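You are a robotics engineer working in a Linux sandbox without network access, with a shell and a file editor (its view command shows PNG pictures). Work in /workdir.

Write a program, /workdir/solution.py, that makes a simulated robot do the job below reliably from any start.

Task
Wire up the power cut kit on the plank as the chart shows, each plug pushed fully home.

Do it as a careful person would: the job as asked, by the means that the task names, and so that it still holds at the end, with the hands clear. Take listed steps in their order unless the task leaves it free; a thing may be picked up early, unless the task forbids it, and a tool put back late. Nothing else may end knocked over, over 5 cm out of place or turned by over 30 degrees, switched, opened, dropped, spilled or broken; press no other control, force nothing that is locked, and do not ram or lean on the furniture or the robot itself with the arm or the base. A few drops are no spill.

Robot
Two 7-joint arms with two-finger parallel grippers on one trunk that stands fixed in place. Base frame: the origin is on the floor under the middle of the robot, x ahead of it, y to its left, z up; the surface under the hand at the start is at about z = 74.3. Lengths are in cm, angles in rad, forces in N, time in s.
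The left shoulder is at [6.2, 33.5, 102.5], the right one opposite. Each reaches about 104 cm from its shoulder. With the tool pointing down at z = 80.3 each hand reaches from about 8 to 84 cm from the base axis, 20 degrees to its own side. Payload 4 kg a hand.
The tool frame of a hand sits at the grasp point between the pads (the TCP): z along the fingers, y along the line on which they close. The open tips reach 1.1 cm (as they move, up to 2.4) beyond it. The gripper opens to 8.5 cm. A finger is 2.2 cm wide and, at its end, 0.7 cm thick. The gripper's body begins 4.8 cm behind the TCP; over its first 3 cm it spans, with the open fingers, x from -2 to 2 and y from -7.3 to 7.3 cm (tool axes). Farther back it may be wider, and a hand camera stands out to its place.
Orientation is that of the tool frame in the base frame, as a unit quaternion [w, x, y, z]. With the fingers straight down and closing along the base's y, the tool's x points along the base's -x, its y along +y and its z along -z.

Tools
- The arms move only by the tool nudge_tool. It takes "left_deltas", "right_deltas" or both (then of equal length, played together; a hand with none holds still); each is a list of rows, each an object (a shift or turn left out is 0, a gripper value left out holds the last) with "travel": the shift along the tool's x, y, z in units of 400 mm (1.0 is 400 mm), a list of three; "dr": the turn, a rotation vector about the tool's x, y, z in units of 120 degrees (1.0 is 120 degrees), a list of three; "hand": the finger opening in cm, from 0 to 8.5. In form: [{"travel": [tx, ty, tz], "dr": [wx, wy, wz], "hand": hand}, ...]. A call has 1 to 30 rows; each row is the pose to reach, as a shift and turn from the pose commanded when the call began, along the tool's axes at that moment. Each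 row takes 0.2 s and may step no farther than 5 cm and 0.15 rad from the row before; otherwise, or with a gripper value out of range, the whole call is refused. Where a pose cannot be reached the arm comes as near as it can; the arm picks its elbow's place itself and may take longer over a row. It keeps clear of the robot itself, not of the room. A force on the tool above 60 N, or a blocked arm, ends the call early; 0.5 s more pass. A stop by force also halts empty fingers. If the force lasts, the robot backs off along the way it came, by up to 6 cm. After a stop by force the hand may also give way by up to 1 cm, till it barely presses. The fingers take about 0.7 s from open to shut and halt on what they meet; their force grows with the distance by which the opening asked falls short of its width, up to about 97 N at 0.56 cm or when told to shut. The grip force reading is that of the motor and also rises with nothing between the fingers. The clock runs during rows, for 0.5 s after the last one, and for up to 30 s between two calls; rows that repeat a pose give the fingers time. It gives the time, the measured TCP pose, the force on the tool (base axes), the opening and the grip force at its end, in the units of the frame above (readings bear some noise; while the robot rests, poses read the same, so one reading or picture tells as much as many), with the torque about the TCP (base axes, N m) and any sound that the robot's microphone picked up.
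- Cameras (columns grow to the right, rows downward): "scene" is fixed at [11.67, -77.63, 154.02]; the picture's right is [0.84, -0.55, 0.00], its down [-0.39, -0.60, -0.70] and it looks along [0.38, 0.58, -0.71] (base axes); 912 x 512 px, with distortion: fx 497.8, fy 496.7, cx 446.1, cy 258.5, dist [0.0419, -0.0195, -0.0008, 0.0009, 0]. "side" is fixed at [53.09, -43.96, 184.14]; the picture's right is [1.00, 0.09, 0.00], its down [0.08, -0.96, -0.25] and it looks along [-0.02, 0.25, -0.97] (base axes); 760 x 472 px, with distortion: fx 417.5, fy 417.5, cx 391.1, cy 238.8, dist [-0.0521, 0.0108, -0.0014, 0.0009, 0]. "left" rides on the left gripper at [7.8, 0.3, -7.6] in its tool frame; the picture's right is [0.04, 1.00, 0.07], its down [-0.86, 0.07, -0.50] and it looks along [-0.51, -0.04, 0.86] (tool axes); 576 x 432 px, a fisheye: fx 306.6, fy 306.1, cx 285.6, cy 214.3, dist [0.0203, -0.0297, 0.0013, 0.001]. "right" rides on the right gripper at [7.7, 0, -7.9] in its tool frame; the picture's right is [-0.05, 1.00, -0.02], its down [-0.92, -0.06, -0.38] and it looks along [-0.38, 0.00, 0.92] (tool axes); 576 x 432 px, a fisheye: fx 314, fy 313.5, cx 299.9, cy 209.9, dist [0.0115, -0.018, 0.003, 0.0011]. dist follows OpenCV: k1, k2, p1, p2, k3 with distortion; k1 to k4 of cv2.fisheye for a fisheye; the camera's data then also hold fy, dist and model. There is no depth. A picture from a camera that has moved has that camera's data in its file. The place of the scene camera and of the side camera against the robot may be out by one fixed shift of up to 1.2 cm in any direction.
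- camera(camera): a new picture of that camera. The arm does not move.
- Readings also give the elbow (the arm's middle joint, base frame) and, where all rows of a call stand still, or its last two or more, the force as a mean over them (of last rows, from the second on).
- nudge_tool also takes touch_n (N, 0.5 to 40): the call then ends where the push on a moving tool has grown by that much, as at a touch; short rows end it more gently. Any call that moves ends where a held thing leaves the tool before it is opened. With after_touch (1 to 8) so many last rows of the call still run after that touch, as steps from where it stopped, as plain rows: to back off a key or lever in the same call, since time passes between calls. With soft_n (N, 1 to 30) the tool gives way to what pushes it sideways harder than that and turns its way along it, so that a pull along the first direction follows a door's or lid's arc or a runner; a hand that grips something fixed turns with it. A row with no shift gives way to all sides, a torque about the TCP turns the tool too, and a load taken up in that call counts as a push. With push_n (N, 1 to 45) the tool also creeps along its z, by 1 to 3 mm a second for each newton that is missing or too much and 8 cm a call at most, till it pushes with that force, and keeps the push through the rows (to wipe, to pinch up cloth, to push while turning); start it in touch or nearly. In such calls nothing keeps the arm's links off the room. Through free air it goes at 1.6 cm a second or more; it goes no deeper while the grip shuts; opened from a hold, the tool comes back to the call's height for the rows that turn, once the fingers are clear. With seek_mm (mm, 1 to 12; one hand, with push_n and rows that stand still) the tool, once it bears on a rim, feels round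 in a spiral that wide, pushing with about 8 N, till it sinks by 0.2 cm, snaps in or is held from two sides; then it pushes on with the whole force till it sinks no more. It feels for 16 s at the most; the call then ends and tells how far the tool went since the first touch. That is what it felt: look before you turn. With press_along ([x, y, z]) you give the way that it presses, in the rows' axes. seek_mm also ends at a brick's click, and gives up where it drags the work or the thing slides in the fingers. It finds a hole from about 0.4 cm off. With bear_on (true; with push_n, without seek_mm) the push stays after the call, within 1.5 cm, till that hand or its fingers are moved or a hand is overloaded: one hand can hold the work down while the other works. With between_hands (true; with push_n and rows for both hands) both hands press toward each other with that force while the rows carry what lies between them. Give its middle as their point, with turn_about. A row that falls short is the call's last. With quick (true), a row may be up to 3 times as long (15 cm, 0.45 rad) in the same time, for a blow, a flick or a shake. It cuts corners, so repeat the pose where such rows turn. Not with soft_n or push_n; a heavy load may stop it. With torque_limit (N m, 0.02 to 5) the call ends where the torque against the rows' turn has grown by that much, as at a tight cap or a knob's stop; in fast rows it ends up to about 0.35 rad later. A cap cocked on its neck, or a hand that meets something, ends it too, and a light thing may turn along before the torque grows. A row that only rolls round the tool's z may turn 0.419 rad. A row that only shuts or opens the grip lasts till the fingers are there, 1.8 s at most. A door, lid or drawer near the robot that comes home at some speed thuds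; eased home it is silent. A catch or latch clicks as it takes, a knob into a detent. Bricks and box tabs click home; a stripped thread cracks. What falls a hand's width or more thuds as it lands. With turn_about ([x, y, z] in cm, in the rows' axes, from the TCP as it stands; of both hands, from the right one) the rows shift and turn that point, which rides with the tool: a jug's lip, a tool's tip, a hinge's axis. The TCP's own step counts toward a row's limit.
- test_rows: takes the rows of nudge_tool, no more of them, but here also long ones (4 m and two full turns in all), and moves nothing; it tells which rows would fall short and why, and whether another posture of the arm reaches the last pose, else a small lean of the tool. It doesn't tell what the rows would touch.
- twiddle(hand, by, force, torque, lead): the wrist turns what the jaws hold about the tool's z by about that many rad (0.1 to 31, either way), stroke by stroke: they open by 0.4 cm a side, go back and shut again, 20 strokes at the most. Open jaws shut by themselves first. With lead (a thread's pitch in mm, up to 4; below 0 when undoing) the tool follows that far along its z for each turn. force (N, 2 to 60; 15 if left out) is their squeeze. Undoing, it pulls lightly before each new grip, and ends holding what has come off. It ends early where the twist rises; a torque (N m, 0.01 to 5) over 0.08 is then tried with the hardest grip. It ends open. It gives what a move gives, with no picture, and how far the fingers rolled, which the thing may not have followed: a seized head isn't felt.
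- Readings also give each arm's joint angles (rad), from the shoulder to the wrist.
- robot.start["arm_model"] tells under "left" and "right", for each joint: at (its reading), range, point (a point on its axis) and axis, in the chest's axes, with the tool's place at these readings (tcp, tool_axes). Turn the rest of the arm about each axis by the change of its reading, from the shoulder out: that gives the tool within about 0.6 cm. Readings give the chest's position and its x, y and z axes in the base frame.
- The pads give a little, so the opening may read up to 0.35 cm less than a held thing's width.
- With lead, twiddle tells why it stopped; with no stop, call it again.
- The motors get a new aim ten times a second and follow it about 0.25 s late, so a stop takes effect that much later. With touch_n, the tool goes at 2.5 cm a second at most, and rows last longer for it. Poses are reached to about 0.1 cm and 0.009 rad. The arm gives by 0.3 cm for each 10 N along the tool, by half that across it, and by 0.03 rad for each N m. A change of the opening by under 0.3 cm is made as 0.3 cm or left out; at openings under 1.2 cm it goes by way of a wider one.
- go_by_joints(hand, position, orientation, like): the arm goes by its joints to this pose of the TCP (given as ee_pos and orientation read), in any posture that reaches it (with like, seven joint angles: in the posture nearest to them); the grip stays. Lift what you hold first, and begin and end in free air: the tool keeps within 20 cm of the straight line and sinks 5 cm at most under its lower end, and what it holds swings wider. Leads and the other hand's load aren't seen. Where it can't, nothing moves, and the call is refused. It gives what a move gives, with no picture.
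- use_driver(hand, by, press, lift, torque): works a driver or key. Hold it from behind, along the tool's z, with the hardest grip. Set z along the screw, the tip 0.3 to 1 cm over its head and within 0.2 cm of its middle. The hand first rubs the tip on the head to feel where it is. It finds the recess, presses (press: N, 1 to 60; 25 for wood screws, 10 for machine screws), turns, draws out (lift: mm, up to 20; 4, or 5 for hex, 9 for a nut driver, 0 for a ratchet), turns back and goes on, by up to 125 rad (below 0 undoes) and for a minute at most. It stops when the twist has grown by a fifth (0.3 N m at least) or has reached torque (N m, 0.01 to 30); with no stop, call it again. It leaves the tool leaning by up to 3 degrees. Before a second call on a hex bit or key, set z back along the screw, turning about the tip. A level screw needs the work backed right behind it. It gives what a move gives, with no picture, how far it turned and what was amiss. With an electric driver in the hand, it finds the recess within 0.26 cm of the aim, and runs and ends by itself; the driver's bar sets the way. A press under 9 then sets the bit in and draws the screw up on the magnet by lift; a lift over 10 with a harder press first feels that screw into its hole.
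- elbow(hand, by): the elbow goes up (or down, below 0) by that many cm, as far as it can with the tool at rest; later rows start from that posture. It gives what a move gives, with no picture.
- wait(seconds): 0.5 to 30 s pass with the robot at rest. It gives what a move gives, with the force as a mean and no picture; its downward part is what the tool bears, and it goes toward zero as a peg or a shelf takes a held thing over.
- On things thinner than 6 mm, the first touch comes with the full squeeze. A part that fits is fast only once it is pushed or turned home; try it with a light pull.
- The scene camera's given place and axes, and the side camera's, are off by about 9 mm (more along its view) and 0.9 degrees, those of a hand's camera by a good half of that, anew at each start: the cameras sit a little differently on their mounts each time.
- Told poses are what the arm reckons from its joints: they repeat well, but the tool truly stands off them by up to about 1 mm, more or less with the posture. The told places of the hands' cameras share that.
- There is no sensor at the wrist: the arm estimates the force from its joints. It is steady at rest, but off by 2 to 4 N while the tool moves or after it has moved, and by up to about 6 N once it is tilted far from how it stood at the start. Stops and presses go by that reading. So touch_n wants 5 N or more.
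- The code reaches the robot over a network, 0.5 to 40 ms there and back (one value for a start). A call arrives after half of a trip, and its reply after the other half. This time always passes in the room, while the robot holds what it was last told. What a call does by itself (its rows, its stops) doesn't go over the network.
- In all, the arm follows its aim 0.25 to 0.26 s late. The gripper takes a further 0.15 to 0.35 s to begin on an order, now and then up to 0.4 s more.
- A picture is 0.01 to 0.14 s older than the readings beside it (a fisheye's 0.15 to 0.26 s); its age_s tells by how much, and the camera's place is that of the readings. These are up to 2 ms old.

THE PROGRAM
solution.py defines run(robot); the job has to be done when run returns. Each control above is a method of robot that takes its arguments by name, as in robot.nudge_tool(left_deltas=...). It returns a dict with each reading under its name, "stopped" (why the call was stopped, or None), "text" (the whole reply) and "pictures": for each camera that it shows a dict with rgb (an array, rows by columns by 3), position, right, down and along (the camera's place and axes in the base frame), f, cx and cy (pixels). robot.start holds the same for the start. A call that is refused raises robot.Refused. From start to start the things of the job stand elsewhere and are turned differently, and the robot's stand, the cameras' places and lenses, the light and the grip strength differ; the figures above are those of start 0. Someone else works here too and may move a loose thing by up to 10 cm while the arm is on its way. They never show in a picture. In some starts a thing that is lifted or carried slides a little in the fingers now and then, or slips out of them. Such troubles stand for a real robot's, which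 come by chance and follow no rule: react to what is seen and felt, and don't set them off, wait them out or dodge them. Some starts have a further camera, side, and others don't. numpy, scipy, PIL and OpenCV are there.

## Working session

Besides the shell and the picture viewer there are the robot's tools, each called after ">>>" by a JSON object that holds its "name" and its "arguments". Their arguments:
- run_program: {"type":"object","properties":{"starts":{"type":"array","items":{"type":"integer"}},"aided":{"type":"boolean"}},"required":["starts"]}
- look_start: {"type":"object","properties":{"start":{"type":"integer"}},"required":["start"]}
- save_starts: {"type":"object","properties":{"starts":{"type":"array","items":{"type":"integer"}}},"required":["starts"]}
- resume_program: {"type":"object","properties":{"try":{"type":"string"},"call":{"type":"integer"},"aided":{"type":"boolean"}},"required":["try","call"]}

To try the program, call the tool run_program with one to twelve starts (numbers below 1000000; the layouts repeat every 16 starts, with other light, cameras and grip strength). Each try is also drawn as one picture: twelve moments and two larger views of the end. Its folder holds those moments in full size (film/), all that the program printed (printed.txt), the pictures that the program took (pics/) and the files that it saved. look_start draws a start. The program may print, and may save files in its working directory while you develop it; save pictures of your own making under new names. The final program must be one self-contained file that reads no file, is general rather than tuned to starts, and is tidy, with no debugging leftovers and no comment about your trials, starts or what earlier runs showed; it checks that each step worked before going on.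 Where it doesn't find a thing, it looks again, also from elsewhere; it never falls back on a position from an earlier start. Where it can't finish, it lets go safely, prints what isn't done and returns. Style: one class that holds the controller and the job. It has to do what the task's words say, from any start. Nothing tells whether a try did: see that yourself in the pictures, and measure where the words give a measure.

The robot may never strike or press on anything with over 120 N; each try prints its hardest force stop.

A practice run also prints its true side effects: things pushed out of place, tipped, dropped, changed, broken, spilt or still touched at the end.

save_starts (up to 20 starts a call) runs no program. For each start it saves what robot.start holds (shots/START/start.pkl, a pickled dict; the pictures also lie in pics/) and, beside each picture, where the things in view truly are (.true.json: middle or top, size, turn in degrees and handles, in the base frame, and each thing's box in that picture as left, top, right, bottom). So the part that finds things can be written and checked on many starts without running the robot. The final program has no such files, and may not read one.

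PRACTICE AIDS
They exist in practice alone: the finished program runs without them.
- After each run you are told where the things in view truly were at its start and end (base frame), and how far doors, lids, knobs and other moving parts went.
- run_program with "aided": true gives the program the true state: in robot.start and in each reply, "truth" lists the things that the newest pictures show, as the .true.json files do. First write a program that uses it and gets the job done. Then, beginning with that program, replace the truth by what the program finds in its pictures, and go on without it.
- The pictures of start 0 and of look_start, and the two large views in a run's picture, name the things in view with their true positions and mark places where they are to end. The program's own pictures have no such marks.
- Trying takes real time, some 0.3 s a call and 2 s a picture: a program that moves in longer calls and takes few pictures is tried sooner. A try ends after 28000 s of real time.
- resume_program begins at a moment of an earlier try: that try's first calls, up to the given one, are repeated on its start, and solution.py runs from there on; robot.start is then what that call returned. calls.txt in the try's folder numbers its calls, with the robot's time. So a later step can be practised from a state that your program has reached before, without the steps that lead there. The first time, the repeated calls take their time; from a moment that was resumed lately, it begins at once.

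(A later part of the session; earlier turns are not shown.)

```bash
cd /workdir && ls && wc -l src/*.py && cat src/00_head.py src/10_geom.py src/20_arms.py
```

```text
cam.py
cv.py
dev.py
e.py
e1.py
e2.py
e3.py
e4.py
ed.py
final_v4.py
lay.pkl
lib0.py
mkexp.py
mkexp.sh
montage.py
p67.py
pics
runs
sec.sh
shots
solution.py
src
src_topple
src_v0
src_v1
src_v2
src_v3
src_v4
st3.py
st_edge.py
st_edge2.py
st_elbow.py
st_elbow2.py
st_order.py
st_order2.py
start0
sv.py
t1.py
t10.py
t11.py
t12.py
t13.py
t14.py
t15.py
t16.py
t17.py
t18.py
t19.py
t2.py
t20.py
t21.py
t22.py
t23.py
t24.py
t25.py
t26.py
t27.py
t28.py
t29.py
t3.py
t30.py
t4.py
t5.py
t6.py
t7.py
t8.py
t9.py
t_116.py
t_brink.py
t_cal.py
t_cal2.py
t_col.py
t_exp.py
t_fin.py
t_gap116.py
t_gh.py
t_kink.py
t_map.py
t_roll.py
t_top.py
v
   104 src/00_head.py
    79 src/10_geom.py
   180 src/20_arms.py
    46 src/30_cam.py
    50 src/40_kit.py
   114 src/45_sock.py
   225 src/50_leads.py
   207 src/60_plan.py
   316 src/70_work.py
    81 src/collect.py
    35 src/collect1.py
    77 src/collect2.py
    97 src/devrun.py
    32 src/exp_edge.py
    27 src/exp_head.py
     6 src/exp_rad.py
    20 src/exp_rock.py
    27 src/exp_stress.py
    30 src/exp_tip.py
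    13 src/exp_twin.py
     4 src/final.py
  1770 total
"""Wires up the power cut kit: five leads, each from the battery unit to its device.

Lengths are in cm, angles in rad, forces in N.

Kit frame: its origin lies on the table under the battery unit's middle socket, x points into
the sockets, y runs to the left along the plank, z is up.
Hand pose: [x, y, z, heading, lean, roll] in the base frame. At zero angles the fingers point
down with the camera on the +x side; lean swings the fingers toward the heading, roll turns
the hand about the heading.
Plug pose: [x, y, z, heading, pitch, roll] of the middle of the plug's body, tip toward the heading.
"""
from itertools import product

import cv2
import numpy as np
from scipy.optimize import least_squares
from scipy.spatial.transform import Rotation

HANDS = ("left", "right")
UP = np.array([0.0, 0.0, 1.0])
DEG = np.pi / 180

# The chart: each lead's two sockets, the left one first.
CHART = {"red": ("solar panel", "PANEL"), "black": ("radio", "RADIO"),
         "yellow": ("PHONES", "phone dock"), "green": ("LAMP 1", "green lamp"),
         "blue": ("LAMP 2", "blue lamp")}
LEAD_OF = {name: lead for lead, names in CHART.items() for name in names}

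# The leads: hue, its spread and the colour's strength; half the length, width and height of a plug's body.
LEAD_TINTS = {"red": (0, 25, 0.45), "yellow": (52, 22, 0.6), "green": (135, 45, 0.25), "blue": (222, 35, 0.45)}
FLAT_LEADS = ("black", "yellow")
FLAT_BODY, ROUND_BODY = (1.2, 0.83, 0.49), (1.25, 0.6, 0.6)
TIP_LENGTH, SEATED = 2.22, 1.27  # from the middle of the body to the tip, and to the socket's mouth when home
CABLE = 0.4
LEAD_REACH = 29.0  # from a socket, with slack to spare

# The kit's build: each socket's place along the plank, and boxes (front, right, back, left, top) round its parts.
SOCKETS = {"solar panel": 37.5, "radio": 24.0, "PANEL": 9.0, "RADIO": 4.5, "PHONES": 0.0,
           "LAMP 1": -4.5, "LAMP 2": -9.0, "phone dock": -19.6, "green lamp": -30.2, "blue lamp": -40.3}
SOCKET_HEIGHT = 4.75
KIT_BOXES = np.array([(-1.3, -48, 12, 46, 1.7), (0, 33.5, 7, 41.5, 7.5), (1.5, 30, 13, 45, 12), (4, 30, 13, 45, 16),
                      (8, 30, 13, 45, 20), (0, 16, 6, 26.5, 11.8), (3, 15, 5, 18.5, 24), (0, -12.2, 11, 12.2, 11.4),
                      (4, -8, 8, 8, 14), (0, -23.5, 9, -15.5, 10.7), (0, -33.8, 7, -27, 9), (1.2, -33, 6, -27.6, 16),
                      (0, -44.3, 7, -37.4, 9), (1.2, -43.5, 6, -38, 16), (21, -65, 40, 65, 60)])
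TABLE_GUESS = 74.3
PLANK_FRONT, TABLE_FRONT, TABLE_SIDE = -1.8, -30.0, 62.5
BRINK = 4.5  # the strip along the table's edges from which one lead could sweep another one off

# The hand: balls (x, y, z, radius in the tool frame) round its body, wrist and camera.
HAND_BALLS = np.array([(0, -4.1, -6.3, 2.3), (0, 4.1, -6.3, 2.3), (0, 0, -6.5, 3), (0, 0, -10.5, 4.4),
                       (0, 0, -15, 4.7), (0, 0, -20, 4.7), (0, 0, -25, 5), (0, 0, -31, 6),
                       (7.8, 0, -7.7, 2.5), (5, 0, -10, 2.5), (5, -2.5, -18, 3), (5, 2.5, -18, 3)])
FINGER_WIDTH, FINGER_THICKNESS, FINGER_REACH = 2.2, 0.7, 2.4
WIDE_OPEN, BODY_GRIP, EMPTY = 8.5, 0.88, 0.02  # openings: the widest, the least on a plug's body, on nothing
WRIST_LENGTH = 31.0
WRIST_REACH = (27.0, 72.0)
SPREAD = 6.0  # the opening that parts the strands of a folded lead
SIGHT_LINE = 12 * DEG  # off the fingers' direction, where the camera sees past them

# The grasp for plugging in: the hand's lean, and the TCP's place from the middle of the plug's body.
LEAN = 30 * DEG
GRASP_OFFSET = np.array([-1.3, 0, 2.1])
CANT = 17 * DEG  # about how far a twisted cable rolls a flat plug off its face
NOSE_UP = 3 * DEG  # makes up for the wrist's give under the push
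HOVER, CARRY_HEIGHT, STANDOFF = 4.0, 9.0, 1.3
PUSHES = ((18, 3), (27, 4.5), (36, 5), (44, 6))  # each with the degrees of rocking
ENTERED = 0.3  # the depth from which a tip is surely in its socket
USUAL_GAP, SEAT_GAP = 0.2, 0.5  # how far a plug seems to stand out when it is home, as a rule and at the most
CREEP = 0.12  # the growth of that gap at which the plug is pressed again

CELL = 0.15  # of the top views
OUTLINE = 60  # points on a plug's outline
PLUG_MATCH = 0.9  # the least match of a plug on a top view
HOPELESS = -1.0  # the match, marked down for each fruitless try, at which a doubtful end is given up
CROWDED = 0.5  # the least colour that counts as something in the fingers' way
ROUNDS = 70


class KitWirer:
    """The controller of both arms and the job."""

    def __init__(self, robot):
        self.robot = robot
        self.now = robot.start
        self.sounds = ""
        self.plugged = {}  # for each socket with a plug in it, the gap at which it was last seen
        self.setbacks = {lead: [] for lead in CHART}  # where each lead was handled without getting plugged in
        self.pointing = dict.fromkeys(CHART, 0.0)  # how far to the left each lead's plugs pointed while both were loose
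        self.left_at = {}  # where each lead was last let go, if it was held by a plug
        self.taken_at = None
        self.kit_origin, self.kit_heading, self.table = None, None, TABLE_GUESS
        self.kit_views, self.socket, self.sightings = [], {}, {}
        self.views, self.maps, self.ends = [], {}, []
        self.shoulder, self.aim, self.mount, self.mount_error = {}, {}, {}, {}
        for hand in HANDS:
            model = robot.start["arm_model"][hand]
            self.shoulder[hand] = np.add(model["point"][1], robot.start["chest position"])
            wrist_roll = model["at"][6] * model["axis"][6][2]
            self.aim[hand] = self.measured(hand, near=wrist_roll)
            place, axes = self.aim[hand][:3], self.tool_axes(self.aim[hand])
            picture = robot.start["pictures"][hand]
            self.mount[hand] = axes.T @ (picture["position"] - place)
            self.mount_error[hand] = np.zeros(6)

    # ------------------------------------------------------------------ geometry

    @staticmethod
    def wrap(angle, near=0.0):
        return (angle - near + np.pi) % (2 * np.pi) - np.pi + near

    @staticmethod
    def grid(*axes):
        return np.stack(np.meshgrid(*axes, indexing="ij"), -1).reshape(-1, len(axes)).astype(float)

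    @staticmethod
    def turn(heading, pitch=0.0, roll=0.0):
        """Axes (as columns: ahead, left, up) of something with these angles."""
        (a, b, c), (sa, sb, sc) = np.cos([heading, pitch, roll]), np.sin([heading, pitch, roll])
        return (np.array([[a, -sa, 0], [sa, a, 0], [0, 0, 1]]) @ np.array([[1, 0, 0], [0, c, -sc], [0, sc, c]])
                @ np.array([[b, 0, -sb], [0, 1, 0], [sb, 0, b]]))

    def tool_axes(self, pose):
        return self.turn(*pose[3:]) * [1, -1, -1]

    def plug_axes(self, pose):
        return self.turn(*pose[3:5]) @ self.turn(0, 0, pose[5])

    def to_base(self, points):
        return self.kit_origin + np.asarray(points, float) @ self.turn(self.kit_heading).T

    def to_kit(self, points):
        return (np.asarray(points, float) - self.kit_origin) @ self.turn(self.kit_heading)

    def shifted(self, pose, way):
        """The pose, shifted along the kit's axes."""
        return pose + np.r_[self.turn(self.kit_heading) @ way, 0, 0, 0]

    def at_height(self, pose, height):
        return np.r_[pose[:2], self.table + height, pose[3:]]

    @staticmethod
    def apart(first, second):
        """The level distance between places or poses."""
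        return np.linalg.norm(first[..., :2] - second[..., :2], axis=-1)

    @staticmethod
    def between(poses, step):
        """Small steps through the poses, after the first one."""
        steps = []
        for start, end in zip(poses, poses[1:]):
            way = end - start
            swing = np.hypot(abs(way[3]) + 0.6 * abs(way[4]), np.hypot(way[4], way[5]))
            count = int(np.ceil(max(np.linalg.norm(way[:3]) / step, swing / 0.14, 1)))
            steps += [start + way * (k + 1) / count for k in range(count)]
        return steps

    def clearance(self, pose, opening):
        """How far the hand stays from the kit and the plugs in it."""
        if self.kit_origin is None:
            return np.inf
        fingers = [(0, side * (opening / 2 + out), z, radius)
                   for side in (-1, 1) for out, z, radius in ((0, 1.5, 1.1), (0.5, -1, 1.5), (1.4, -3.5, 2))]
        balls = np.r_[HAND_BALLS, fingers]
        plugs = [(-4.5, SOCKETS[name] - 0.7, 0, SOCKETS[name] + 0.7, 5.3) for name in self.plugged]
        boxes = np.array([*KIT_BOXES, *plugs])
        places = self.to_kit(pose[:3] + balls[:, :3] @ self.tool_axes(pose).T)[:, None]
        nearest = np.clip(places, np.pad(boxes[:, :2], ((0, 0), (0, 1))), boxes[:, 2:])
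        return (np.linalg.norm(places - nearest, axis=2) - balls[:, 3:]).min()

    def free_way(self, poses, opening):
        return all(self.clearance(pose, opening) > 0.2 for pose in self.between(poses, 2))

    def fingertips(self, pose, opening, width=0.0):
        """Points that the ends of the fingers sweep as they shut from the opening to the width."""
        aside = np.linspace(width / 2, opening / 2 + FINGER_THICKNESS, 8)
        points = self.grid(np.linspace(-0.5, 0.5, 11) * FINGER_WIDTH, np.r_[-aside, aside], [FINGER_REACH])
        return pose[:3] + points @ self.tool_axes(pose).T

    def off_table(self, pose, opening, gap):
        """The pose, raised as far as the fingertips need to keep the gap to the table."""
        lowest = self.fingertips(pose, opening)[:, 2].min()
        return self.shifted(pose, UP * max(self.table + gap - lowest, 0))

    # ---------------------------------------------------------------------- arms

    def call(self, control, **arguments):
        """Uses a control of the robot and notes its readings. A refused call counts as one that was stopped."""
        try:
            reply = getattr(self.robot, control)(**arguments)
        except self.robot.Refused as refusal:
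            reply = {"stopped": f"refused: {refusal}"}
        self.now = {**self.now, **reply}
        self.sounds += str(reply.get("heard") or "")
        return reply

    def heard(self, sound):
        """Whether the microphone has picked up the sound since the last time of asking."""
        found, self.sounds = sound in self.sounds, self.sounds.replace(sound, "")
        return found

    def measured(self, hand, near=None):
        w, x, y, z = self.now[hand + "_orientation"]
        axes = Rotation.from_quat([x, y, z, w]).as_matrix() * [1, -1, -1]
        heading = self.wrap(np.arctan2(-axes[0, 1], axes[1, 1]), self.aim[hand][3] if near is None else near)
        return np.r_[self.now[hand + "_ee_pos"], heading, np.arctan2(axes[2, 0], axes[2, 2]), np.arcsin(axes[2, 1])]

    def force(self, hand):
        return np.array(self.now[hand + "_force"], float)

    def opening(self, hand):
        return self.now[hand + "_opening"]

    def bearing(self, hand, place):
        way = place[:2] - self.shoulder[hand][:2]
        return np.arctan2(way[1], way[0])

    def rows(self, hand, poses):
        """The poses as rows of nudge_tool."""
        start, axes = self.aim[hand][:3], self.tool_axes(self.aim[hand])
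        return [{"travel": (axes.T @ (pose[:3] - start) / 40).tolist(),
                 "dr": (Rotation.from_matrix(axes.T @ self.tool_axes(pose)).as_rotvec() / (120 * DEG)).tolist()}
                for pose in poses]

    def move(self, hand, *targets, step=4.0, opening=None, **options):
        """Goes through the poses on straight lines. Tells whether it got there without a stop."""
        poses = self.between([self.aim[hand], *targets], step)
        for first in range(0, len(poses), 30):
            part = poses[first:first + 30]
            rows = self.rows(hand, part)
            if opening is not None:
                rows = [dict(row, hand=float(opening)) for row in rows]
            stopped = self.call("nudge_tool", **{hand + "_deltas": rows}, **options)["stopped"]
            self.aim[hand] = part[-1]
            miss = self.measured(hand) - part[-1]
            give = 0.6 + 0.07 * np.linalg.norm(self.force(hand))
            if stopped or np.linalg.norm(miss[:3]) > give or np.linalg.norm(miss[3:]) > 0.08:
                self.aim[hand] = self.measured(hand, near=part[len(part) // 2][3])
                return False
        return True

    def settle(self, hand):
        """Lets the free hand come to rest, and keeps its aim in step with where it is."""
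        self.call("wait", seconds=0.7)
        miss = self.measured(hand) - self.aim[hand]
        self.aim[hand] = self.aim[hand] + miss * np.where(np.abs(miss) > [0.12] * 3 + [0.01] * 3, 0.9, 0.3)

    def grip(self, hand, opening):
        self.call("nudge_tool", **{hand + "_deltas": [{"hand": float(opening)}]})
        return self.opening(hand)

    def chain(self, hand, joints):
        """The tool's place and axes at these joint angles, and how each joint moves it."""
        model = self.robot.start["arm_model"][hand]
        axes, shift, points, ways = np.eye(3), np.array(self.now["chest position"], float), [], []
        for point, axis, angle in zip(np.array(model["point"]), np.array(model["axis"]), joints - model["at"]):
            points.append(axes @ point + shift)
            ways.append(axes @ axis)
            turn = cv2.Rodrigues(axis * angle)[0]
            shift, axes = shift + axes @ (point - turn @ point), axes @ turn
        place = axes @ model["tcp"] + shift
        rates = np.hstack([np.cross(ways, place - points) / 30, ways]).T
        return place, axes @ np.transpose(model["tool_axes"]), rates

    def posture(self, hand, pose):
        """Joint angles with the elbow up that reach the pose with room to spare, or None."""
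        model, axes = self.robot.start["arm_model"][hand], self.tool_axes(pose)
        wrist = pose[:3] - WRIST_LENGTH * axes[:, 2]
        if not WRIST_REACH[0] < np.linalg.norm(wrist - self.shoulder[hand]) < WRIST_REACH[1]:
            return None
        bearing = self.bearing(hand, wrist)
        joints = np.array([model["axis"][0][2] * bearing, 0.7, 0, 1.5, 0, 0.9,
                           model["axis"][6][2] * (pose[3] - bearing)])
        for count in range(24):
            place, turned, rates = self.chain(hand, joints)
            miss = np.r_[(pose[:3] - place) / 30, cv2.Rodrigues(axes @ turned.T)[0].ravel()]
            pull = -joints * [0, 0, 0.5, 0, 0.15, 0, 0] * (count < 18)
            change = pull + rates.T @ np.linalg.solve(rates @ rates.T + 1e-3 * np.eye(6), miss - rates @ pull)
            joints = joints + change / max(1.0, np.abs(change).max() / 0.4)
        low, high = np.transpose(model["range"])
        spare = min((joints - low).min(), (high - joints).min())
        return joints if np.linalg.norm(miss) < 0.01 and spare > 0.08 else None

    def unwound(self, hand, pose):
        """The pose with its heading in the turn that the wrist can make."""
        pose = np.array(pose, float)
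        pose[3] = self.wrap(pose[3], self.bearing(hand, pose[:3] - WRIST_LENGTH * self.tool_axes(pose)[:, 2]))
        return pose

    def straighten(self, hand, pose):
        """Takes the empty hand to the pose by its joints, into the posture with the elbow up."""
        joints = self.posture(hand, pose)
        if joints is None:
            return False
        x, y, z, w = Rotation.from_matrix(self.tool_axes(pose)).as_quat()
        self.call("go_by_joints", hand=hand, position=pose[:3].tolist(), orientation=[w, x, y, z], like=joints.tolist())
        self.aim[hand] = self.unwound(hand, self.measured(hand)) if self.now["stopped"] else pose.copy()
        return not self.now["stopped"]

    def contorted(self, hand):
        joints = self.posture(hand, self.aim[hand])
        return joints is None or np.abs(joints - self.now[hand + "_joint angles"]).max() > 1.0

    def reachable(self, hand, pose, opening):
        return self.clearance(pose, opening) > 0.3 and self.posture(hand, pose) is not None

    def nearest_hands(self, place):
        return sorted(HANDS, key=lambda hand: self.apart(self.shoulder[hand], place))

    def rest_pose(self, hand):
        x, y = self.shoulder[hand][:2]
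        return np.array([x + 30, y + 14 * np.sign(y), self.table + 34, 0, 0, 0])

    def park(self, hand):
        """Takes the empty hand out of the way, and unwinds its arm there if need be."""
        pose = self.rest_pose(hand)
        if np.abs(self.aim[hand] - pose).max() > 2 or abs(self.aim[hand][3]) > 0.1:
            self.move(hand, *self.over_the_top(hand, pose), step=4.8)
            self.unwind(hand)

    def unwind(self, hand):
        """Brings a contorted arm to rest with its elbow up. A flipped wrist turns back best while it is straight."""
        pose = self.rest_pose(hand)
        if self.contorted(hand) and not self.straighten(hand, pose):
            stretched = np.r_[self.shoulder[hand][:2] + [52, 0], self.table + 42, 0, 60 * DEG, 0]
            self.move(hand, stretched)
            self.straighten(hand, stretched)
            self.move(hand, pose)

    def over_the_top(self, hand, pose):
        """A way for the empty hand to the pose, above the leads and clear of the kit."""
        for height in (11, 16, 22, 28):
            way = [self.at_height(end, max(height, end[2] - self.table)) for end in (self.aim[hand], pose)]
            if self.free_way(way, WIDE_OPEN):
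                break
        return way + [pose]

    def travel(self, hand, pose, opening):
        """Takes the empty hand to the pose, with the other hand out of its way."""
        self.park(HANDS[hand == "left"])
        for last_try in (False, True):
            rise, *way = self.over_the_top(hand, pose)
            if rise[2] > self.aim[hand][2] + 1:
                self.move(hand, rise)
            if self.move(hand, *way, step=4.8, opening=opening) and (last_try or not self.contorted(hand)):
                return True
            self.park(hand)
        return False

    def looking_at(self, hand, place, target, heading):
        """The hand pose that shows the target to its camera at the place; all in the kit frame."""
        way = np.subtract(target, place) @ self.turn(heading)
        lean = np.arcsin(way[0] / np.linalg.norm(way)) + SIGHT_LINE
        pose = np.r_[self.to_base(place), self.kit_heading + heading, lean, np.arctan2(way[1], -way[2])]
        pose[:3] -= self.tool_axes(pose) @ self.mount[hand]
        return self.unwound(hand, pose)

    def look_from(self, hand, place, target, *headings):
        """A list with the picture taken from there at the first heading that serves; empty if none does."""
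        for heading in headings:
            pose = self.looking_at(hand, place, target, heading)
            if self.reachable(hand, pose, WIDE_OPEN) and self.travel(hand, pose, WIDE_OPEN):
                return [self.look(hand)]
        return []
```

```bash
cd /workdir && cat src/70_work.py
```

```text
    # ------------------------------------------------------------------ handling

    def close_views(self, plug, name):
        """Pictures of a plug from above and from both sides, as far as the kit leaves room."""
        target, heading, views = self.to_kit(plug[:3]), plug[3] - self.kit_heading, []
        hands = self.nearest_hands(self.socket[name])
        hands.sort(key=lambda hand: self.posture(hand, self.plug_grasp(hand, plug, 2)) is None)
        for hand, (aside, height) in product(hands, ((10, 19), (0, 20), (-10, 19), (8, 30), (-8, 30))):
            if len(views) < 3:
                views += self.look_from(hand, target + self.turn(heading) @ [0, aside, height], target, heading, 0)
        return views

    def take(self, hand, grasp):
        """Lowers the hand from above the grasp and shuts it. Tells how far above the grasp it was held up."""
        if self.move(hand, self.shifted(grasp, 1.5 * UP), step=1.5, touch_n=8):
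            self.move(hand, grasp, step=0.3, touch_n=7)
        self.grip(hand, 0)
        self.taken_at = grasp
        return self.measured(hand)[2] - grasp[2]

    def drawn_back(self, pose):
        """The pose, drawn up and back along the fingers until they are clear of a plug."""
        return pose + np.r_[UP - 4 * self.tool_axes(pose)[:, 2], 0, 0, 0]

    def let_go(self, hand):
        """Opens the hand and lifts it clear. If a cable has caught on a finger, it gives slack and twists free."""
        self.grip(hand, min(max(self.opening(hand), 0.6) + 1.0, WIDE_OPEN))
        self.settle(hand)
        clear = self.drawn_back(self.aim[hand])
        self.move(hand, clear, step=1.5)
        for twist in (0, 0.8, -0.8):
            slack = clear + [0, 0, 0, twist, 0, 0]
            if twist and self.reachable(hand, slack, 4):
                self.move(hand, slack, opening=4)
            if self.move(hand, self.at_height(self.aim[hand], 16), step=1.5, opening=4 if twist else 3, touch_n=12):
                break

    def carry(self, hand, goal):
        """Carries what the hand holds to the goal, minding the pull of its cable."""
        arrived = self.move(hand, *self.carry_way(self.aim[hand], goal), step=2.5, touch_n=14)
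        return arrived and self.opening(hand) > EMPTY

    def lay_down(self, hand):
        """Lets go of what the hand holds on the table nearby or, if a cable holds it back, where it was taken."""
        out = self.to_kit(self.aim[hand][:3])[0]
        nearby = self.at_height(self.shifted(self.aim[hand], [np.clip(out, -24, -11) - out, 0, 0]), 0)
        for pose in (nearby, self.taken_at) if self.opening(hand) > EMPTY else ():
            below = self.off_table(pose, 3, 0.6)
            self.move(hand, self.at_height(below, self.aim[hand][2] - self.table), below, step=1.5, touch_n=12)
            if self.aim[hand][2] < below[2] + 1.5:
                break
        self.let_go(hand)

    def put_at(self, hand, lead, goal):
        """Lays the held lead down at the goal. A flat plug that is held on edge is tipped onto its face."""
        if self.opening(hand) > BODY_GRIP:
            self.left_at[lead] = goal
        if lead in FLAT_LEADS and abs(self.opening(hand) - 2 * FLAT_BODY[2]) < 0.2:
            rolls = np.array([45, -45]) * DEG * (-1) ** len(self.setbacks[lead])
            tipped = [self.off_table(np.r_[goal[:4], 0, roll], 2, 1.0) for roll in rolls]
            goal = next((pose for pose in tipped if self.reachable(hand, pose, 3)), goal)
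        if self.opening(hand) > EMPTY and not self.carry(hand, goal) and self.aim[hand][2] > goal[2] + 1.5:
            self.lay_down(hand)
        else:
            self.let_go(hand)

    def put_aside(self, hand, name):
        """Lays a plug that is held for plugging in on a free spot."""
        spot = self.free_spot(name, self.at_height(self.aim[hand], 0), 1.3)
        self.put_at(hand, LEAD_OF[name], self.off_table(np.r_[spot[:4], LEAN, 0], 3, 0.5))

    def spread(self, hand, pose):
        """Parts the strands of a folded lead by opening the fingers between them."""
        if self.travel(hand, self.shifted(pose, HOVER * UP), 0):
            self.settle(hand)
            self.take(hand, pose)
            for opening in np.linspace(1.5, SPREAD, 4):
                tips_down = self.shifted(pose, (self.finger_reach(opening) - FINGER_REACH) * UP)
                self.move(hand, tips_down, opening=opening, touch_n=7)
            self.move(hand, self.shifted(pose, 0.2 * UP))
            self.grip(hand, 1.2)
            self.let_go(hand)

    def shift(self, views, plug, name, whole):
        """Moves an awkward plug to where it can be taken well."""
        plan = self.plan_shift(views, plug, name, whole)
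        if plan is None:
            self.setbacks[LEAD_OF[name]].append(plug)
            return
        hand, grasp, opening, goal = plan
        if self.travel(hand, self.shifted(grasp, HOVER * UP), opening):
            self.settle(hand)
            self.take(hand, grasp)
            self.put_at(hand, LEAD_OF[name], goal)

    # ---------------------------------------------------------------- plugging in

    def tip_place(self, hand, name, tip):
        """Where the held plug's tip is from the socket's mouth, along the kit's axes."""
        pose = self.measured(hand)
        return (pose[:3] + self.tool_axes(pose) @ tip - self.socket[name]) @ self.turn(self.kit_heading)

    def press(self, hand, rows, push, uphill, **options):
        """Presses toward the sockets, a little uphill because the arm sags under the push."""
        way = self.turn(self.kit_heading) @ [1, 0, uphill] @ self.tool_axes(self.aim[hand])
        self.call("nudge_tool", **{hand + "_deltas": rows}, push_n=push, press_along=way.tolist(), **options)
        self.aim[hand] = self.measured(hand)

    def bend_wrist(self, hand, least):
        """Lowers the elbow if the wrist is so straight that the arm could not tilt the hand smoothly."""
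        if abs(self.now[hand + "_joint angles"][5]) < least:
            self.call("elbow", hand=hand, by=-7)

    def rock(self, hand, name, tip, push, degrees):
        """Presses the plug in while rocking it up and down about its tip, so that it does not wedge."""
        self.bend_wrist(hand, 0.3)
        square = self.at_socket(name, tip, self.tip_place(hand, name, tip))
        if np.abs(square - self.aim[hand])[3:].max() > DEG:
            self.move(hand, square)
        rows = [{"dr": [0, float(np.sin(phase)) * degrees / 120, 0]} for phase in np.arange(1, 17) * np.pi / 4]
        self.press(hand, rows, push, 0.35, turn_about=tip.tolist())

    def relax(self, hand, free):
        """Gives way until the force on the hand is as it was in free air."""
        for _ in range(3):
            along, aside, up = force = (self.force(hand) - free) @ self.turn(self.kit_heading)
            if np.linalg.norm(force) < 4:
                break
            self.move(hand, self.shifted(self.aim[hand], [0.05 * along, 0.07 * aside, 0.06 * up + 0.018 * along]))
            self.aim[hand] = self.measured(hand)

    def withdraw(self, hand, name, tip, free):
        """Draws the held plug straight out of the socket's mouth."""
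        for _ in range(10):
            if self.tip_place(hand, name, tip)[0] < -0.6:
                break
            _, aside, up = (self.force(hand) - free) @ self.turn(self.kit_heading)
            self.move(hand, self.shifted(self.aim[hand], [-0.5, 0.05 * aside, 0.04 * up - 0.1]), step=0.25)
        self.settle(hand)

    def entered(self, hand, name, tip, depth=ENTERED):
        """Whether the plug is still held, with its tip this deep in the socket."""
        return self.opening(hand) > BODY_GRIP and self.tip_place(hand, name, tip)[0] > depth

    def push_home(self, hand, name, tip, free, pushes=PUSHES):
        """Pushes ever harder until the plug snaps in, then once more so that it bottoms. Tells whether it did."""
        depth = 0.05 if LEAD_OF[name] in FLAT_LEADS else 0.2
        for push, degrees in pushes:
            self.rock(hand, name, tip, push, degrees)
            self.relax(hand, free)
            if self.heard("snap"):
                self.rock(hand, name, tip, max(push, 27), 2)
                self.relax(hand, free)
                return True
            if not self.entered(hand, name, tip, depth):
                break
            depth = ENTERED
        return False

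    def insert(self, hand, name, tip):
        """Finds the socket with the plug that is held before it and pushes it home. Tells whether it snapped in."""
        for rise, seek in ((0, False), (0, True), (0.5, True), (-0.5, True)):
            self.bend_wrist(hand, 0.6)
            self.settle(hand)
            free = self.force(hand)
            self.heard("snap")
            self.move(hand, *(self.at_socket(name, tip, (x, 0, rise)) for x in (-0.7, -0.2)), step=0.4, touch_n=8)
            if seek:
                self.press(hand, [{}] * 3, 10, 0.2, seek_mm=8)
                self.relax(hand, free)
            if self.push_home(hand, name, tip, free):
                return True
            jammed = self.entered(hand, name, tip)
            self.withdraw(hand, name, tip, free)
            if jammed or self.opening(hand) < BODY_GRIP:
                break
        return False

    def holds_plug(self, hand, lead):
        """Whether the opening is that of the plug's body: across its sides or, if it is square, its corners."""
        width = 2 * self.body(lead)[1]
        return width - 0.2 < self.opening(hand) < (width + 0.16 if lead in FLAT_LEADS else 1.53 * width)

    def grip_anew(self, hand, lead, plug):
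        """Rolls the hand either way round a flat plug that it holds by the corners. Gives the plug's pose."""
        opening = self.opening(hand) + 0.5
        for cant in np.array([CANT, -CANT]) * (-1) ** len(self.setbacks[lead]):
            plug = max(plug, self.resting(lead, np.r_[plug[:5], cant]), key=lambda pose: pose[2])
            grasp = self.plug_grasp(hand, plug, opening, cant)
            if not self.holds_plug(hand, lead) and self.reachable(hand, grasp, opening):
                self.grip(hand, opening)
                self.move(hand, grasp, step=0.3, touch_n=7)
                self.grip(hand, 0)
        return plug

    def plug_in(self, views, plug, name, hand, opening):
        """Takes the plug, plugs it in and looks whether it sits. The hand ends empty whatever happens."""
        lead = LEAD_OF[name]
        if not self.travel(hand, self.shifted(self.plug_grasp(hand, plug, opening), HOVER * UP), opening):
            return
        above = self.look(hand)
        still_there = self.occupied([above], plug[None, None, :3], [lead]).max() > 0.3
        plug = self.measure_plug(views + [above], lead, plug) if still_there else None
        if plug is None or abs(self.wrap(plug[3] - self.aim[hand][3])) > 30 * DEG:
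            return
        held_up = self.take(hand, self.plug_grasp(hand, plug, opening))
        if held_up < 0.3 and lead in FLAT_LEADS and 0.16 <= self.opening(hand) - 2 * FLAT_BODY[1] < 0.35:
            plug = self.grip_anew(hand, lead, plug)
        if held_up > 0.3 or not self.holds_plug(hand, lead):
            self.put_aside(hand, name)
            return
        tip = self.tip_in_hand(self.measured(hand), plug)
        if not self.carry(hand, self.at_socket(name, tip)):
            self.lay_down(hand)
            return
        if self.insert(hand, name, tip):
            self.let_go(hand)
            self.plugged[name] = USUAL_GAP
        else:
            self.put_aside(hand, name)
        self.inspect(name)

    def in_socket(self, name, gap):
        """The pose of a plug whose body stands this far out of the socket."""
        return self.shifted(np.r_[self.socket[name], self.kit_heading, 0, 0], [-gap - SEATED, 0, 0])

    def press_again(self, name, gap):
        """Takes hold of a plug that stands out of its socket and pushes it home."""
        hand, plug = self.nearest_hands(self.socket[name])[0], self.in_socket(name, gap)
        grasp = self.plug_grasp(hand, plug, 2.8)
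        if self.travel(hand, self.drawn_back(grasp), 2.8):
            if self.move(hand, grasp, step=0.8, touch_n=8):
                self.settle(hand)
                free = self.force(hand)
                self.grip(hand, 0)
                if self.holds_plug(hand, LEAD_OF[name]):
                    pushes = PUSHES if gap > SEAT_GAP or name not in self.plugged else PUSHES[:-1]
                    self.push_home(hand, name, self.tip_in_hand(grasp, plug), free, pushes)
            self.let_go(hand)

    def seat_gap(self, name):
        """Looks from two sides how far the plug's body stands out of the socket. None if there is no plug in it."""
        lead, hand = LEAD_OF[name], self.nearest_hands(self.socket[name])[0]
        _, y, z = self.to_kit(self.socket[name])
        views = [view for aside in (5, -5) for view in self.look_from(hand, (-2, y + aside, 23), (-2, y, z), 0)]
        if len(views) < 2:
            return self.plugged.get(name)
        body = self.grid(np.linspace(-2.3, -1.3, 5), y + self.body(lead)[1] * np.linspace(-0.7, 0.7, 5), [z])
        colours = [self.sample(view, self.lead_colours(view)[lead], self.to_base(body[None])) for view in views]
        if np.percentile(np.min(colours, 0), 30) < (0.15 if name in self.plugged else 0.35):
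            return None
        fits = [self.fit_plug(views, lead, self.in_socket(name, gap), level=True) for gap in (0, 0.3, 0.6)]
        plug, _ = max(fits, key=lambda fit: fit[1])
        return (self.in_socket(name, 0) - plug)[:3] @ self.turn(self.kit_heading)[:, 0]

    def inspect(self, name, tugged=False):
        """Notes whether the socket holds its plug, after pressing it again if it is doubtful or was much tugged at."""
        gap = self.seat_gap(name)
        if gap is not None and (tugged or gap > min(self.plugged.get(name, -np.inf) + CREEP, SEAT_GAP)):
            self.press_again(name, gap)
            gap = self.seat_gap(name)
        self.plugged[name] = gap
        if gap is None:
            del self.plugged[name]

    # ------------------------------------------------------------------- the job

    def find_end(self):
        """The loose end to deal with next, or None. Unless it shows clearly, it is looked for again from elsewhere."""
        for distance, stations in ((12, (12, 36)), (8, (3, 24, 45))):
            self.survey(distance, stations)
            end = self.next_end()
            if end is not None and end[0] >= PLUG_MATCH:
                break
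        return end

    def work_on(self, match, end, name):
        """Plugs the loose end in, or else moves it to where that can be done."""
        lead = LEAD_OF[name]
        views = self.close_views(end, name) if self.sight_socket(name) else []
        plug = self.measure_plug(views, lead, end) if views and match > 0.6 else None
        ready = plug is not None and np.abs(plug[4:]).max() < 60 * DEG and not self.tried(lead, plug, 0.5)
        self.left_at.pop(lead, None)
        if ready and not self.too_soon(lead, end) and (plan := self.plan_plugging(views, plug, name)):
            self.plug_in(views, plug, name, *plan)
            if name not in self.plugged:
                self.setbacks[lead].append(plug)
        elif plan := self.plan_spreading(end, lead):
            self.spread(*plan)
        else:
            self.shift(views, end if plug is None else plug, name, plug is not None)

    def wire_up(self):
        """Plugs in one end after the other. All sockets are inspected when none is left or a plug has popped out."""
        for _ in range(ROUNDS):
            end = self.find_end() if len(self.plugged) < len(SOCKETS) else None
            if end is not None:
                self.work_on(*end)
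            if end is None or self.heard("pop"):
                believed = set(self.plugged)
                for name in SOCKETS:
                    self.inspect(name, tugged=len(self.setbacks[LEAD_OF[name]]) > 5)
                if end is None and believed == set(self.plugged):
                    break

    def run(self):
        if self.locate_kit():
            self.wire_up()
        else:
            print("The kit and its sockets were not found.")
        for hand in HANDS:
            self.park(hand)
        for name in SOCKETS:
            if self.plugged.get(name, np.inf) > SEAT_GAP:
                print(f"Not done: the {LEAD_OF[name]} lead is not home in the socket {name}.")
```

```bash
cd /workdir && cat src/30_cam.py src/40_kit.py src/45_sock.py
```

```text
    # ------------------------------------------------------------------- cameras

    def view_of(self, camera, picture):
        view = dict(picture, camera=camera, told_place=np.array(picture["position"], float))
        view["told_axes"] = Rotation.from_matrix(
            np.column_stack([picture[key] for key in ("right", "down", "along")])).as_matrix()
        if camera in HANDS:
            view.update(hand_pose=self.measured(camera), opening=self.opening(camera))
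        return self.corrected(view, self.mount_error.get(camera, np.zeros(6)))

    @staticmethod
    def corrected(view, error):
        """The view with its camera shifted and turned by the error of its mount."""
        return dict(view, place=view["told_place"] + view["told_axes"] @ error[:3],
                    axes=view["told_axes"] @ cv2.Rodrigues(np.array(error[3:]))[0])

    def look(self, camera):
        if camera in HANDS:
            self.settle(camera)
        return self.view_of(camera, self.call("camera", camera=camera)["pictures"][camera])

    @staticmethod
    def project(view, points):
        x, y, z = np.moveaxis((np.asarray(points, float) - view["place"]) @ view["axes"], -1, 0)
        k = np.r_[view.get("dist", ()), np.zeros(5)]
        radius = np.hypot(x, y) + 1e-9
        angle = np.arctan2(radius, z)
        if view.get("model") == "fisheye":
            s = angle * angle
            gain = angle * (1 + s * (k[0] + s * (k[1] + s * (k[2] + s * k[3])))) / radius
            u, v = x * gain, y * gain
        else:
            x, y = x / np.maximum(z, 1e-3), y / np.maximum(z, 1e-3)
            s = x * x + y * y
            gain = 1 + s * (k[0] + s * (k[1] + s * k[4]))
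            u = x * gain + 2 * k[2] * x * y + k[3] * (s + 2 * x * x)
            v = y * gain + 2 * k[3] * x * y + k[2] * (s + 2 * y * y)
        pixels = np.stack([u * view["f"] + view["cx"], v * view.get("fy", view["f"]) + view["cy"]], -1)
        return np.where(angle[..., None] < 1.2, pixels, -1000.0)

    def sample(self, view, image, points, outside=0.0):
        """The image's values where the view sees the points (rows x columns x 3)."""
        pixels = self.project(view, points).astype(np.float32)
        return cv2.remap(image, pixels, None, cv2.INTER_LINEAR, borderValue=(outside,) * 4)

    # ------------------------------------------------------------------- the kit

    def kit_colours(self, view):
        """Where the view shows the colours of the kit's devices."""
        rgb = cv2.GaussianBlur(view["rgb"], (0, 0), 1).astype(np.float32)
        table = self.grid(np.linspace(42, 58, 15), np.linspace(-35, 35, 40), [self.table])
        table = self.sample(view, rgb, table[None])[0]
        table = table[table.min(1) > 0]
        white = np.median(table if len(table) > 20 else rgb.reshape(-1, 3), 0) + 1
        hue, saturation, value = cv2.split(cv2.cvtColor(rgb / white, cv2.COLOR_RGB2HSV))

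        def tinted(middle, width, least):
            return (np.abs((hue - middle + 180) % 360 - 180) < width) & (saturation > least)

        masks = {"green": tinted(135, 40, 0.3), "blue": tinted(220, 35, 0.3),
                 "warm": tinted(12, 45, 0.4) & (value > 0.6), "grey": (saturation < 0.2) & (value > 0.55)}
        return {name: cv2.GaussianBlur(mask.astype(np.float32), (0, 0), 2) for name, mask in masks.items()}

    def find_kit(self, views):
        """Places the kit roughly, by the colours of its devices. Tells whether they match."""
        def box(right, left, depth, height):
            return np.r_[self.grid([0], np.linspace(right, left, 3), [2.5, height - 0.5]),
                         self.grid([depth], [right, left], [height])]

        parts = [("green", box(-33, -27.8, 1, 8), 1), ("blue", box(-43.5, -38.3, 1, 8), 1),
                 ("warm", box(-11.3, 11.3, 9, 11), 1), ("warm", box(17, 25.6, 4, 11.5), 0.5),
                 ("grey", box(-22.7, -16.4, 1, 7.7), 0.5), ("grey", box(34.4, 40.3, 1, 7.5), 0.5),
                 ("grey", self.grid([-2.5], np.linspace(-45, 45, 12), [0]), 1),
                 ("blue", np.r_[self.grid([3.5], [32, 37.5, 43], [11]), self.grid([8], [32, 37.5, 43], [15])], 0.5)]
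        colours = [self.kit_colours(view) for view in views]

        def match(poses):
            cos, sin, total = np.cos(poses[:, 2:]), np.sin(poses[:, 2:]), 0
            for name, points, weight in parts:
                x, y, z = 0.975 * points.T
                placed = np.stack(np.broadcast_arrays(poses[:, :1] + cos * x - sin * y,
                                                      poses[:, 1:2] + sin * x + cos * y, self.table + z), -1)
                for view, masks in zip(views, colours):
                    total = total + weight * self.sample(view, masks[name], placed).mean(1)
            return total / len(views) / sum(part[2] for part in parts)

        poses = self.grid(np.arange(54, 86, 2), np.arange(-40, 41, 2), np.arange(-27, 28, 3) * DEG)
        best = poses[match(poses).argmax()]
        poses = best + self.grid(np.linspace(-3, 3, 13), np.linspace(-4, 4, 17), np.linspace(-4, 4, 17) * DEG)
        scores = match(poses)
        if scores.max() < 0.4:
            return False
        x, y, self.kit_heading = poses[scores.argmax()]
        self.kit_origin = np.array([x, y, self.table])
        return True

    def socket_marks(self, view, middle, reach):
        """The socket-like marks within reach (along, up) of a place on the devices' fronts.

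        Each is (flat or not, match, place on the fronts' plane in the kit frame)."""
        cell = 0.07

        def lattice(width, height):
            return np.meshgrid(*(cell * np.arange(-int(half / cell), int(half / cell) + 1) for half in (width, height)))

        along, up = lattice(reach[0] + 1.3, reach[1] + 0.9)
        points = np.stack([0 * up, along, up], -1) + middle
        value = self.sample(view, view["rgb"].astype(np.float32), self.to_base(points)).max(2)
        value = cv2.GaussianBlur(value, (0, 0), 0.8)
        marks = []
        for flat in (False, True):
            along, up = lattice(1.25 if flat else 0.95, 0.85)
            shape = (np.abs(along) < 0.68) & (np.abs(up) < 0.27) if flat else np.hypot(along, up) < 0.32
            shape = cv2.GaussianBlur(shape.astype(np.float32), (0, 0), 1.4)
            match = cv2.matchTemplate(value, 1 - shape, cv2.TM_CCOEFF_NORMED)
            peaks = (match > 0.75) & (match == cv2.dilate(match, np.ones((9, 9))))
            for row, column in np.argwhere(peaks[1:-1, 1:-1]) + 1:
                patch = value[row:row + shape.shape[0], column:column + shape.shape[1]]
                if patch[shape > 0.8].mean() > 0.8 * np.median(patch) - 5:
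                    continue
                place = points[row + shape.shape[0] // 2, column + shape.shape[1] // 2].copy()
                for axis, (a, b, c) in ((1, match[row, column - 1:column + 2]), (2, match[row - 1:row + 2, column])):
                    place[axis] += cell * (c - a) / (4 * b - 2 * a - 2 * c + 1e-9)
                marks.append((flat, match[row, column], place))
        return [mark for mark in marks
                if not any(other[1] > mark[1] and np.linalg.norm(other[2] - mark[2]) < 0.8 for other in marks)]

    def view_sockets(self, hand, place, along, heading):
        """Adds a view of the sockets to those of the kit."""
        for view in self.look_from(hand, place, (-2, along, 4), heading):
            marks = self.socket_marks(view, [0, along, SOCKET_HEIGHT], (22, 6))
            view["marks"] = [(flat, self.project(view, self.to_base(at))) for flat, match, at in marks if match > 0.88]
            self.kit_views.append(view)

    def fit_sockets(self):
        """Fits the kit's place and size and the hand cameras' mounts to the sockets in its views."""
        along = np.array(list(SOCKETS.values()))
        on_battery = np.array([name.isupper() for name in SOCKETS])
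        flats = np.array([LEAD_OF[name] in FLAT_LEADS for name in SOCKETS])
        marks = [(index, *mark) for index, view in enumerate(self.kit_views) for mark in view["marks"]]
        if len(marks) < 15:
            return False
        seen_in, seen_flat, pixels = map(np.array, zip(*marks))

        def sockets(state):
            places = np.c_[0 * along, along * np.where(on_battery, state[4], 1), 0 * along] + state[17:].reshape(-1, 3)
            return state[:3] + places @ self.turn(state[3]).T

        def mounts(state):
            return dict(zip(HANDS, state[5:17].reshape(2, 6)))

        def misses(state):
            places, errors = sockets(state), mounts(state)
            shown = [self.project(self.corrected(view, errors[view["camera"]]), places) for view in self.kit_views]
            return np.array(shown)[seen_in] - pixels[:, None]

        def gaps(state):
            return np.linalg.norm(misses(state), axis=2) + 1e3 * (seen_flat[:, None] != flats)

        # The state: the middle socket's place, heading, size, both mounts' errors, then each socket's own offset.
        start = np.r_[self.kit_origin + SOCKET_HEIGHT * UP, self.kit_heading, 0.99, np.zeros(12 + 3 * len(along))]
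        shifts = self.grid(np.arange(-3, 4), np.arange(-6, 7), [-1, 0, 1])
        trials = start + np.pad(shifts, ((0, 0), (0, len(start) - 3)))
        state = min(trials, key=lambda trial: np.minimum(gaps(trial).min(1), 30).sum())
        slack = np.r_[9, 9, 9, 1, 0.1, [0.35, 0.35, 0.7, 0.007, 0.007, 0.007] * 2,
                      np.where(on_battery[:, None], 0.03, [0.08, 0.25, 0.05]).ravel()]
        for limit in (30, 12, 5, 2.5):
            nearest, kept = gaps(state).argmin(1), np.flatnonzero(gaps(state).min(1) < limit)
            state = least_squares(lambda s: np.r_[misses(s)[kept, nearest[kept]].ravel(), 0.5 * (s - start) / slack],
                                  state, loss="soft_l1", f_scale=limit / 4, x_scale=slack, max_nfev=15).x
        if len(kept) < 0.7 * len(marks) or len(set(nearest[kept])) < 7:
            return False
        self.table, self.kit_heading = state[2] - SOCKET_HEIGHT * state[4], state[3]
        self.kit_origin = np.r_[state[:2], self.table]
        self.mount_error = mounts(state)
        self.socket = dict(zip(SOCKETS, sockets(state)))
        self.sightings = dict(zip(SOCKETS, np.bincount(nearest[kept], minlength=len(SOCKETS))))
        return True

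    def measure_kit(self):
        """Views the sockets with both hands' cameras, turned many ways, and fits the kit to them."""
        for hand, side in zip(HANDS, (1, -1)):
            for distance, along, heading in ((16, 30, 120), (16, 8, 80), (9, 2, 0), (9, 17, 0), (9, 33, 0),
                                             (16, 31, -70), (16, 12, -130)):
                self.view_sockets(hand, (-distance, side * along, 22), side * along, side * heading * DEG)
        return self.fit_sockets()

    def sight_socket(self, name):
        """Looks for a socket that has hardly been seen yet. Tells whether it has been seen."""
        along = self.to_kit(self.socket[name])[1]
        for aside in (-6, 6, 0):
            if self.sightings[name] < 3:
                self.view_sockets(self.nearest_hands(self.socket[name])[0], (-12, along + aside, 20), along, 0)
                self.fit_sockets()
        return self.sightings[name] > 0

    def locate_kit(self):
        views = [self.view_of(camera, picture) for camera, picture in self.robot.start["pictures"].items()]
        for hand in HANDS:
            if not self.straighten(hand, self.rest_pose(hand)):
                self.park(hand)
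        for inward in (10, 22, 30):
            if self.find_kit(views) and self.measure_kit():
                return True
            for hand in HANDS:
                pose = self.rest_pose(hand)
                self.move(hand, *self.over_the_top(hand, pose + [6, -inward * np.sign(pose[1]), 4, 0, 20 * DEG, 0]))
            views = [self.look(view["camera"]) for view in views]
        return self.find_kit(views) and self.measure_kit()
```

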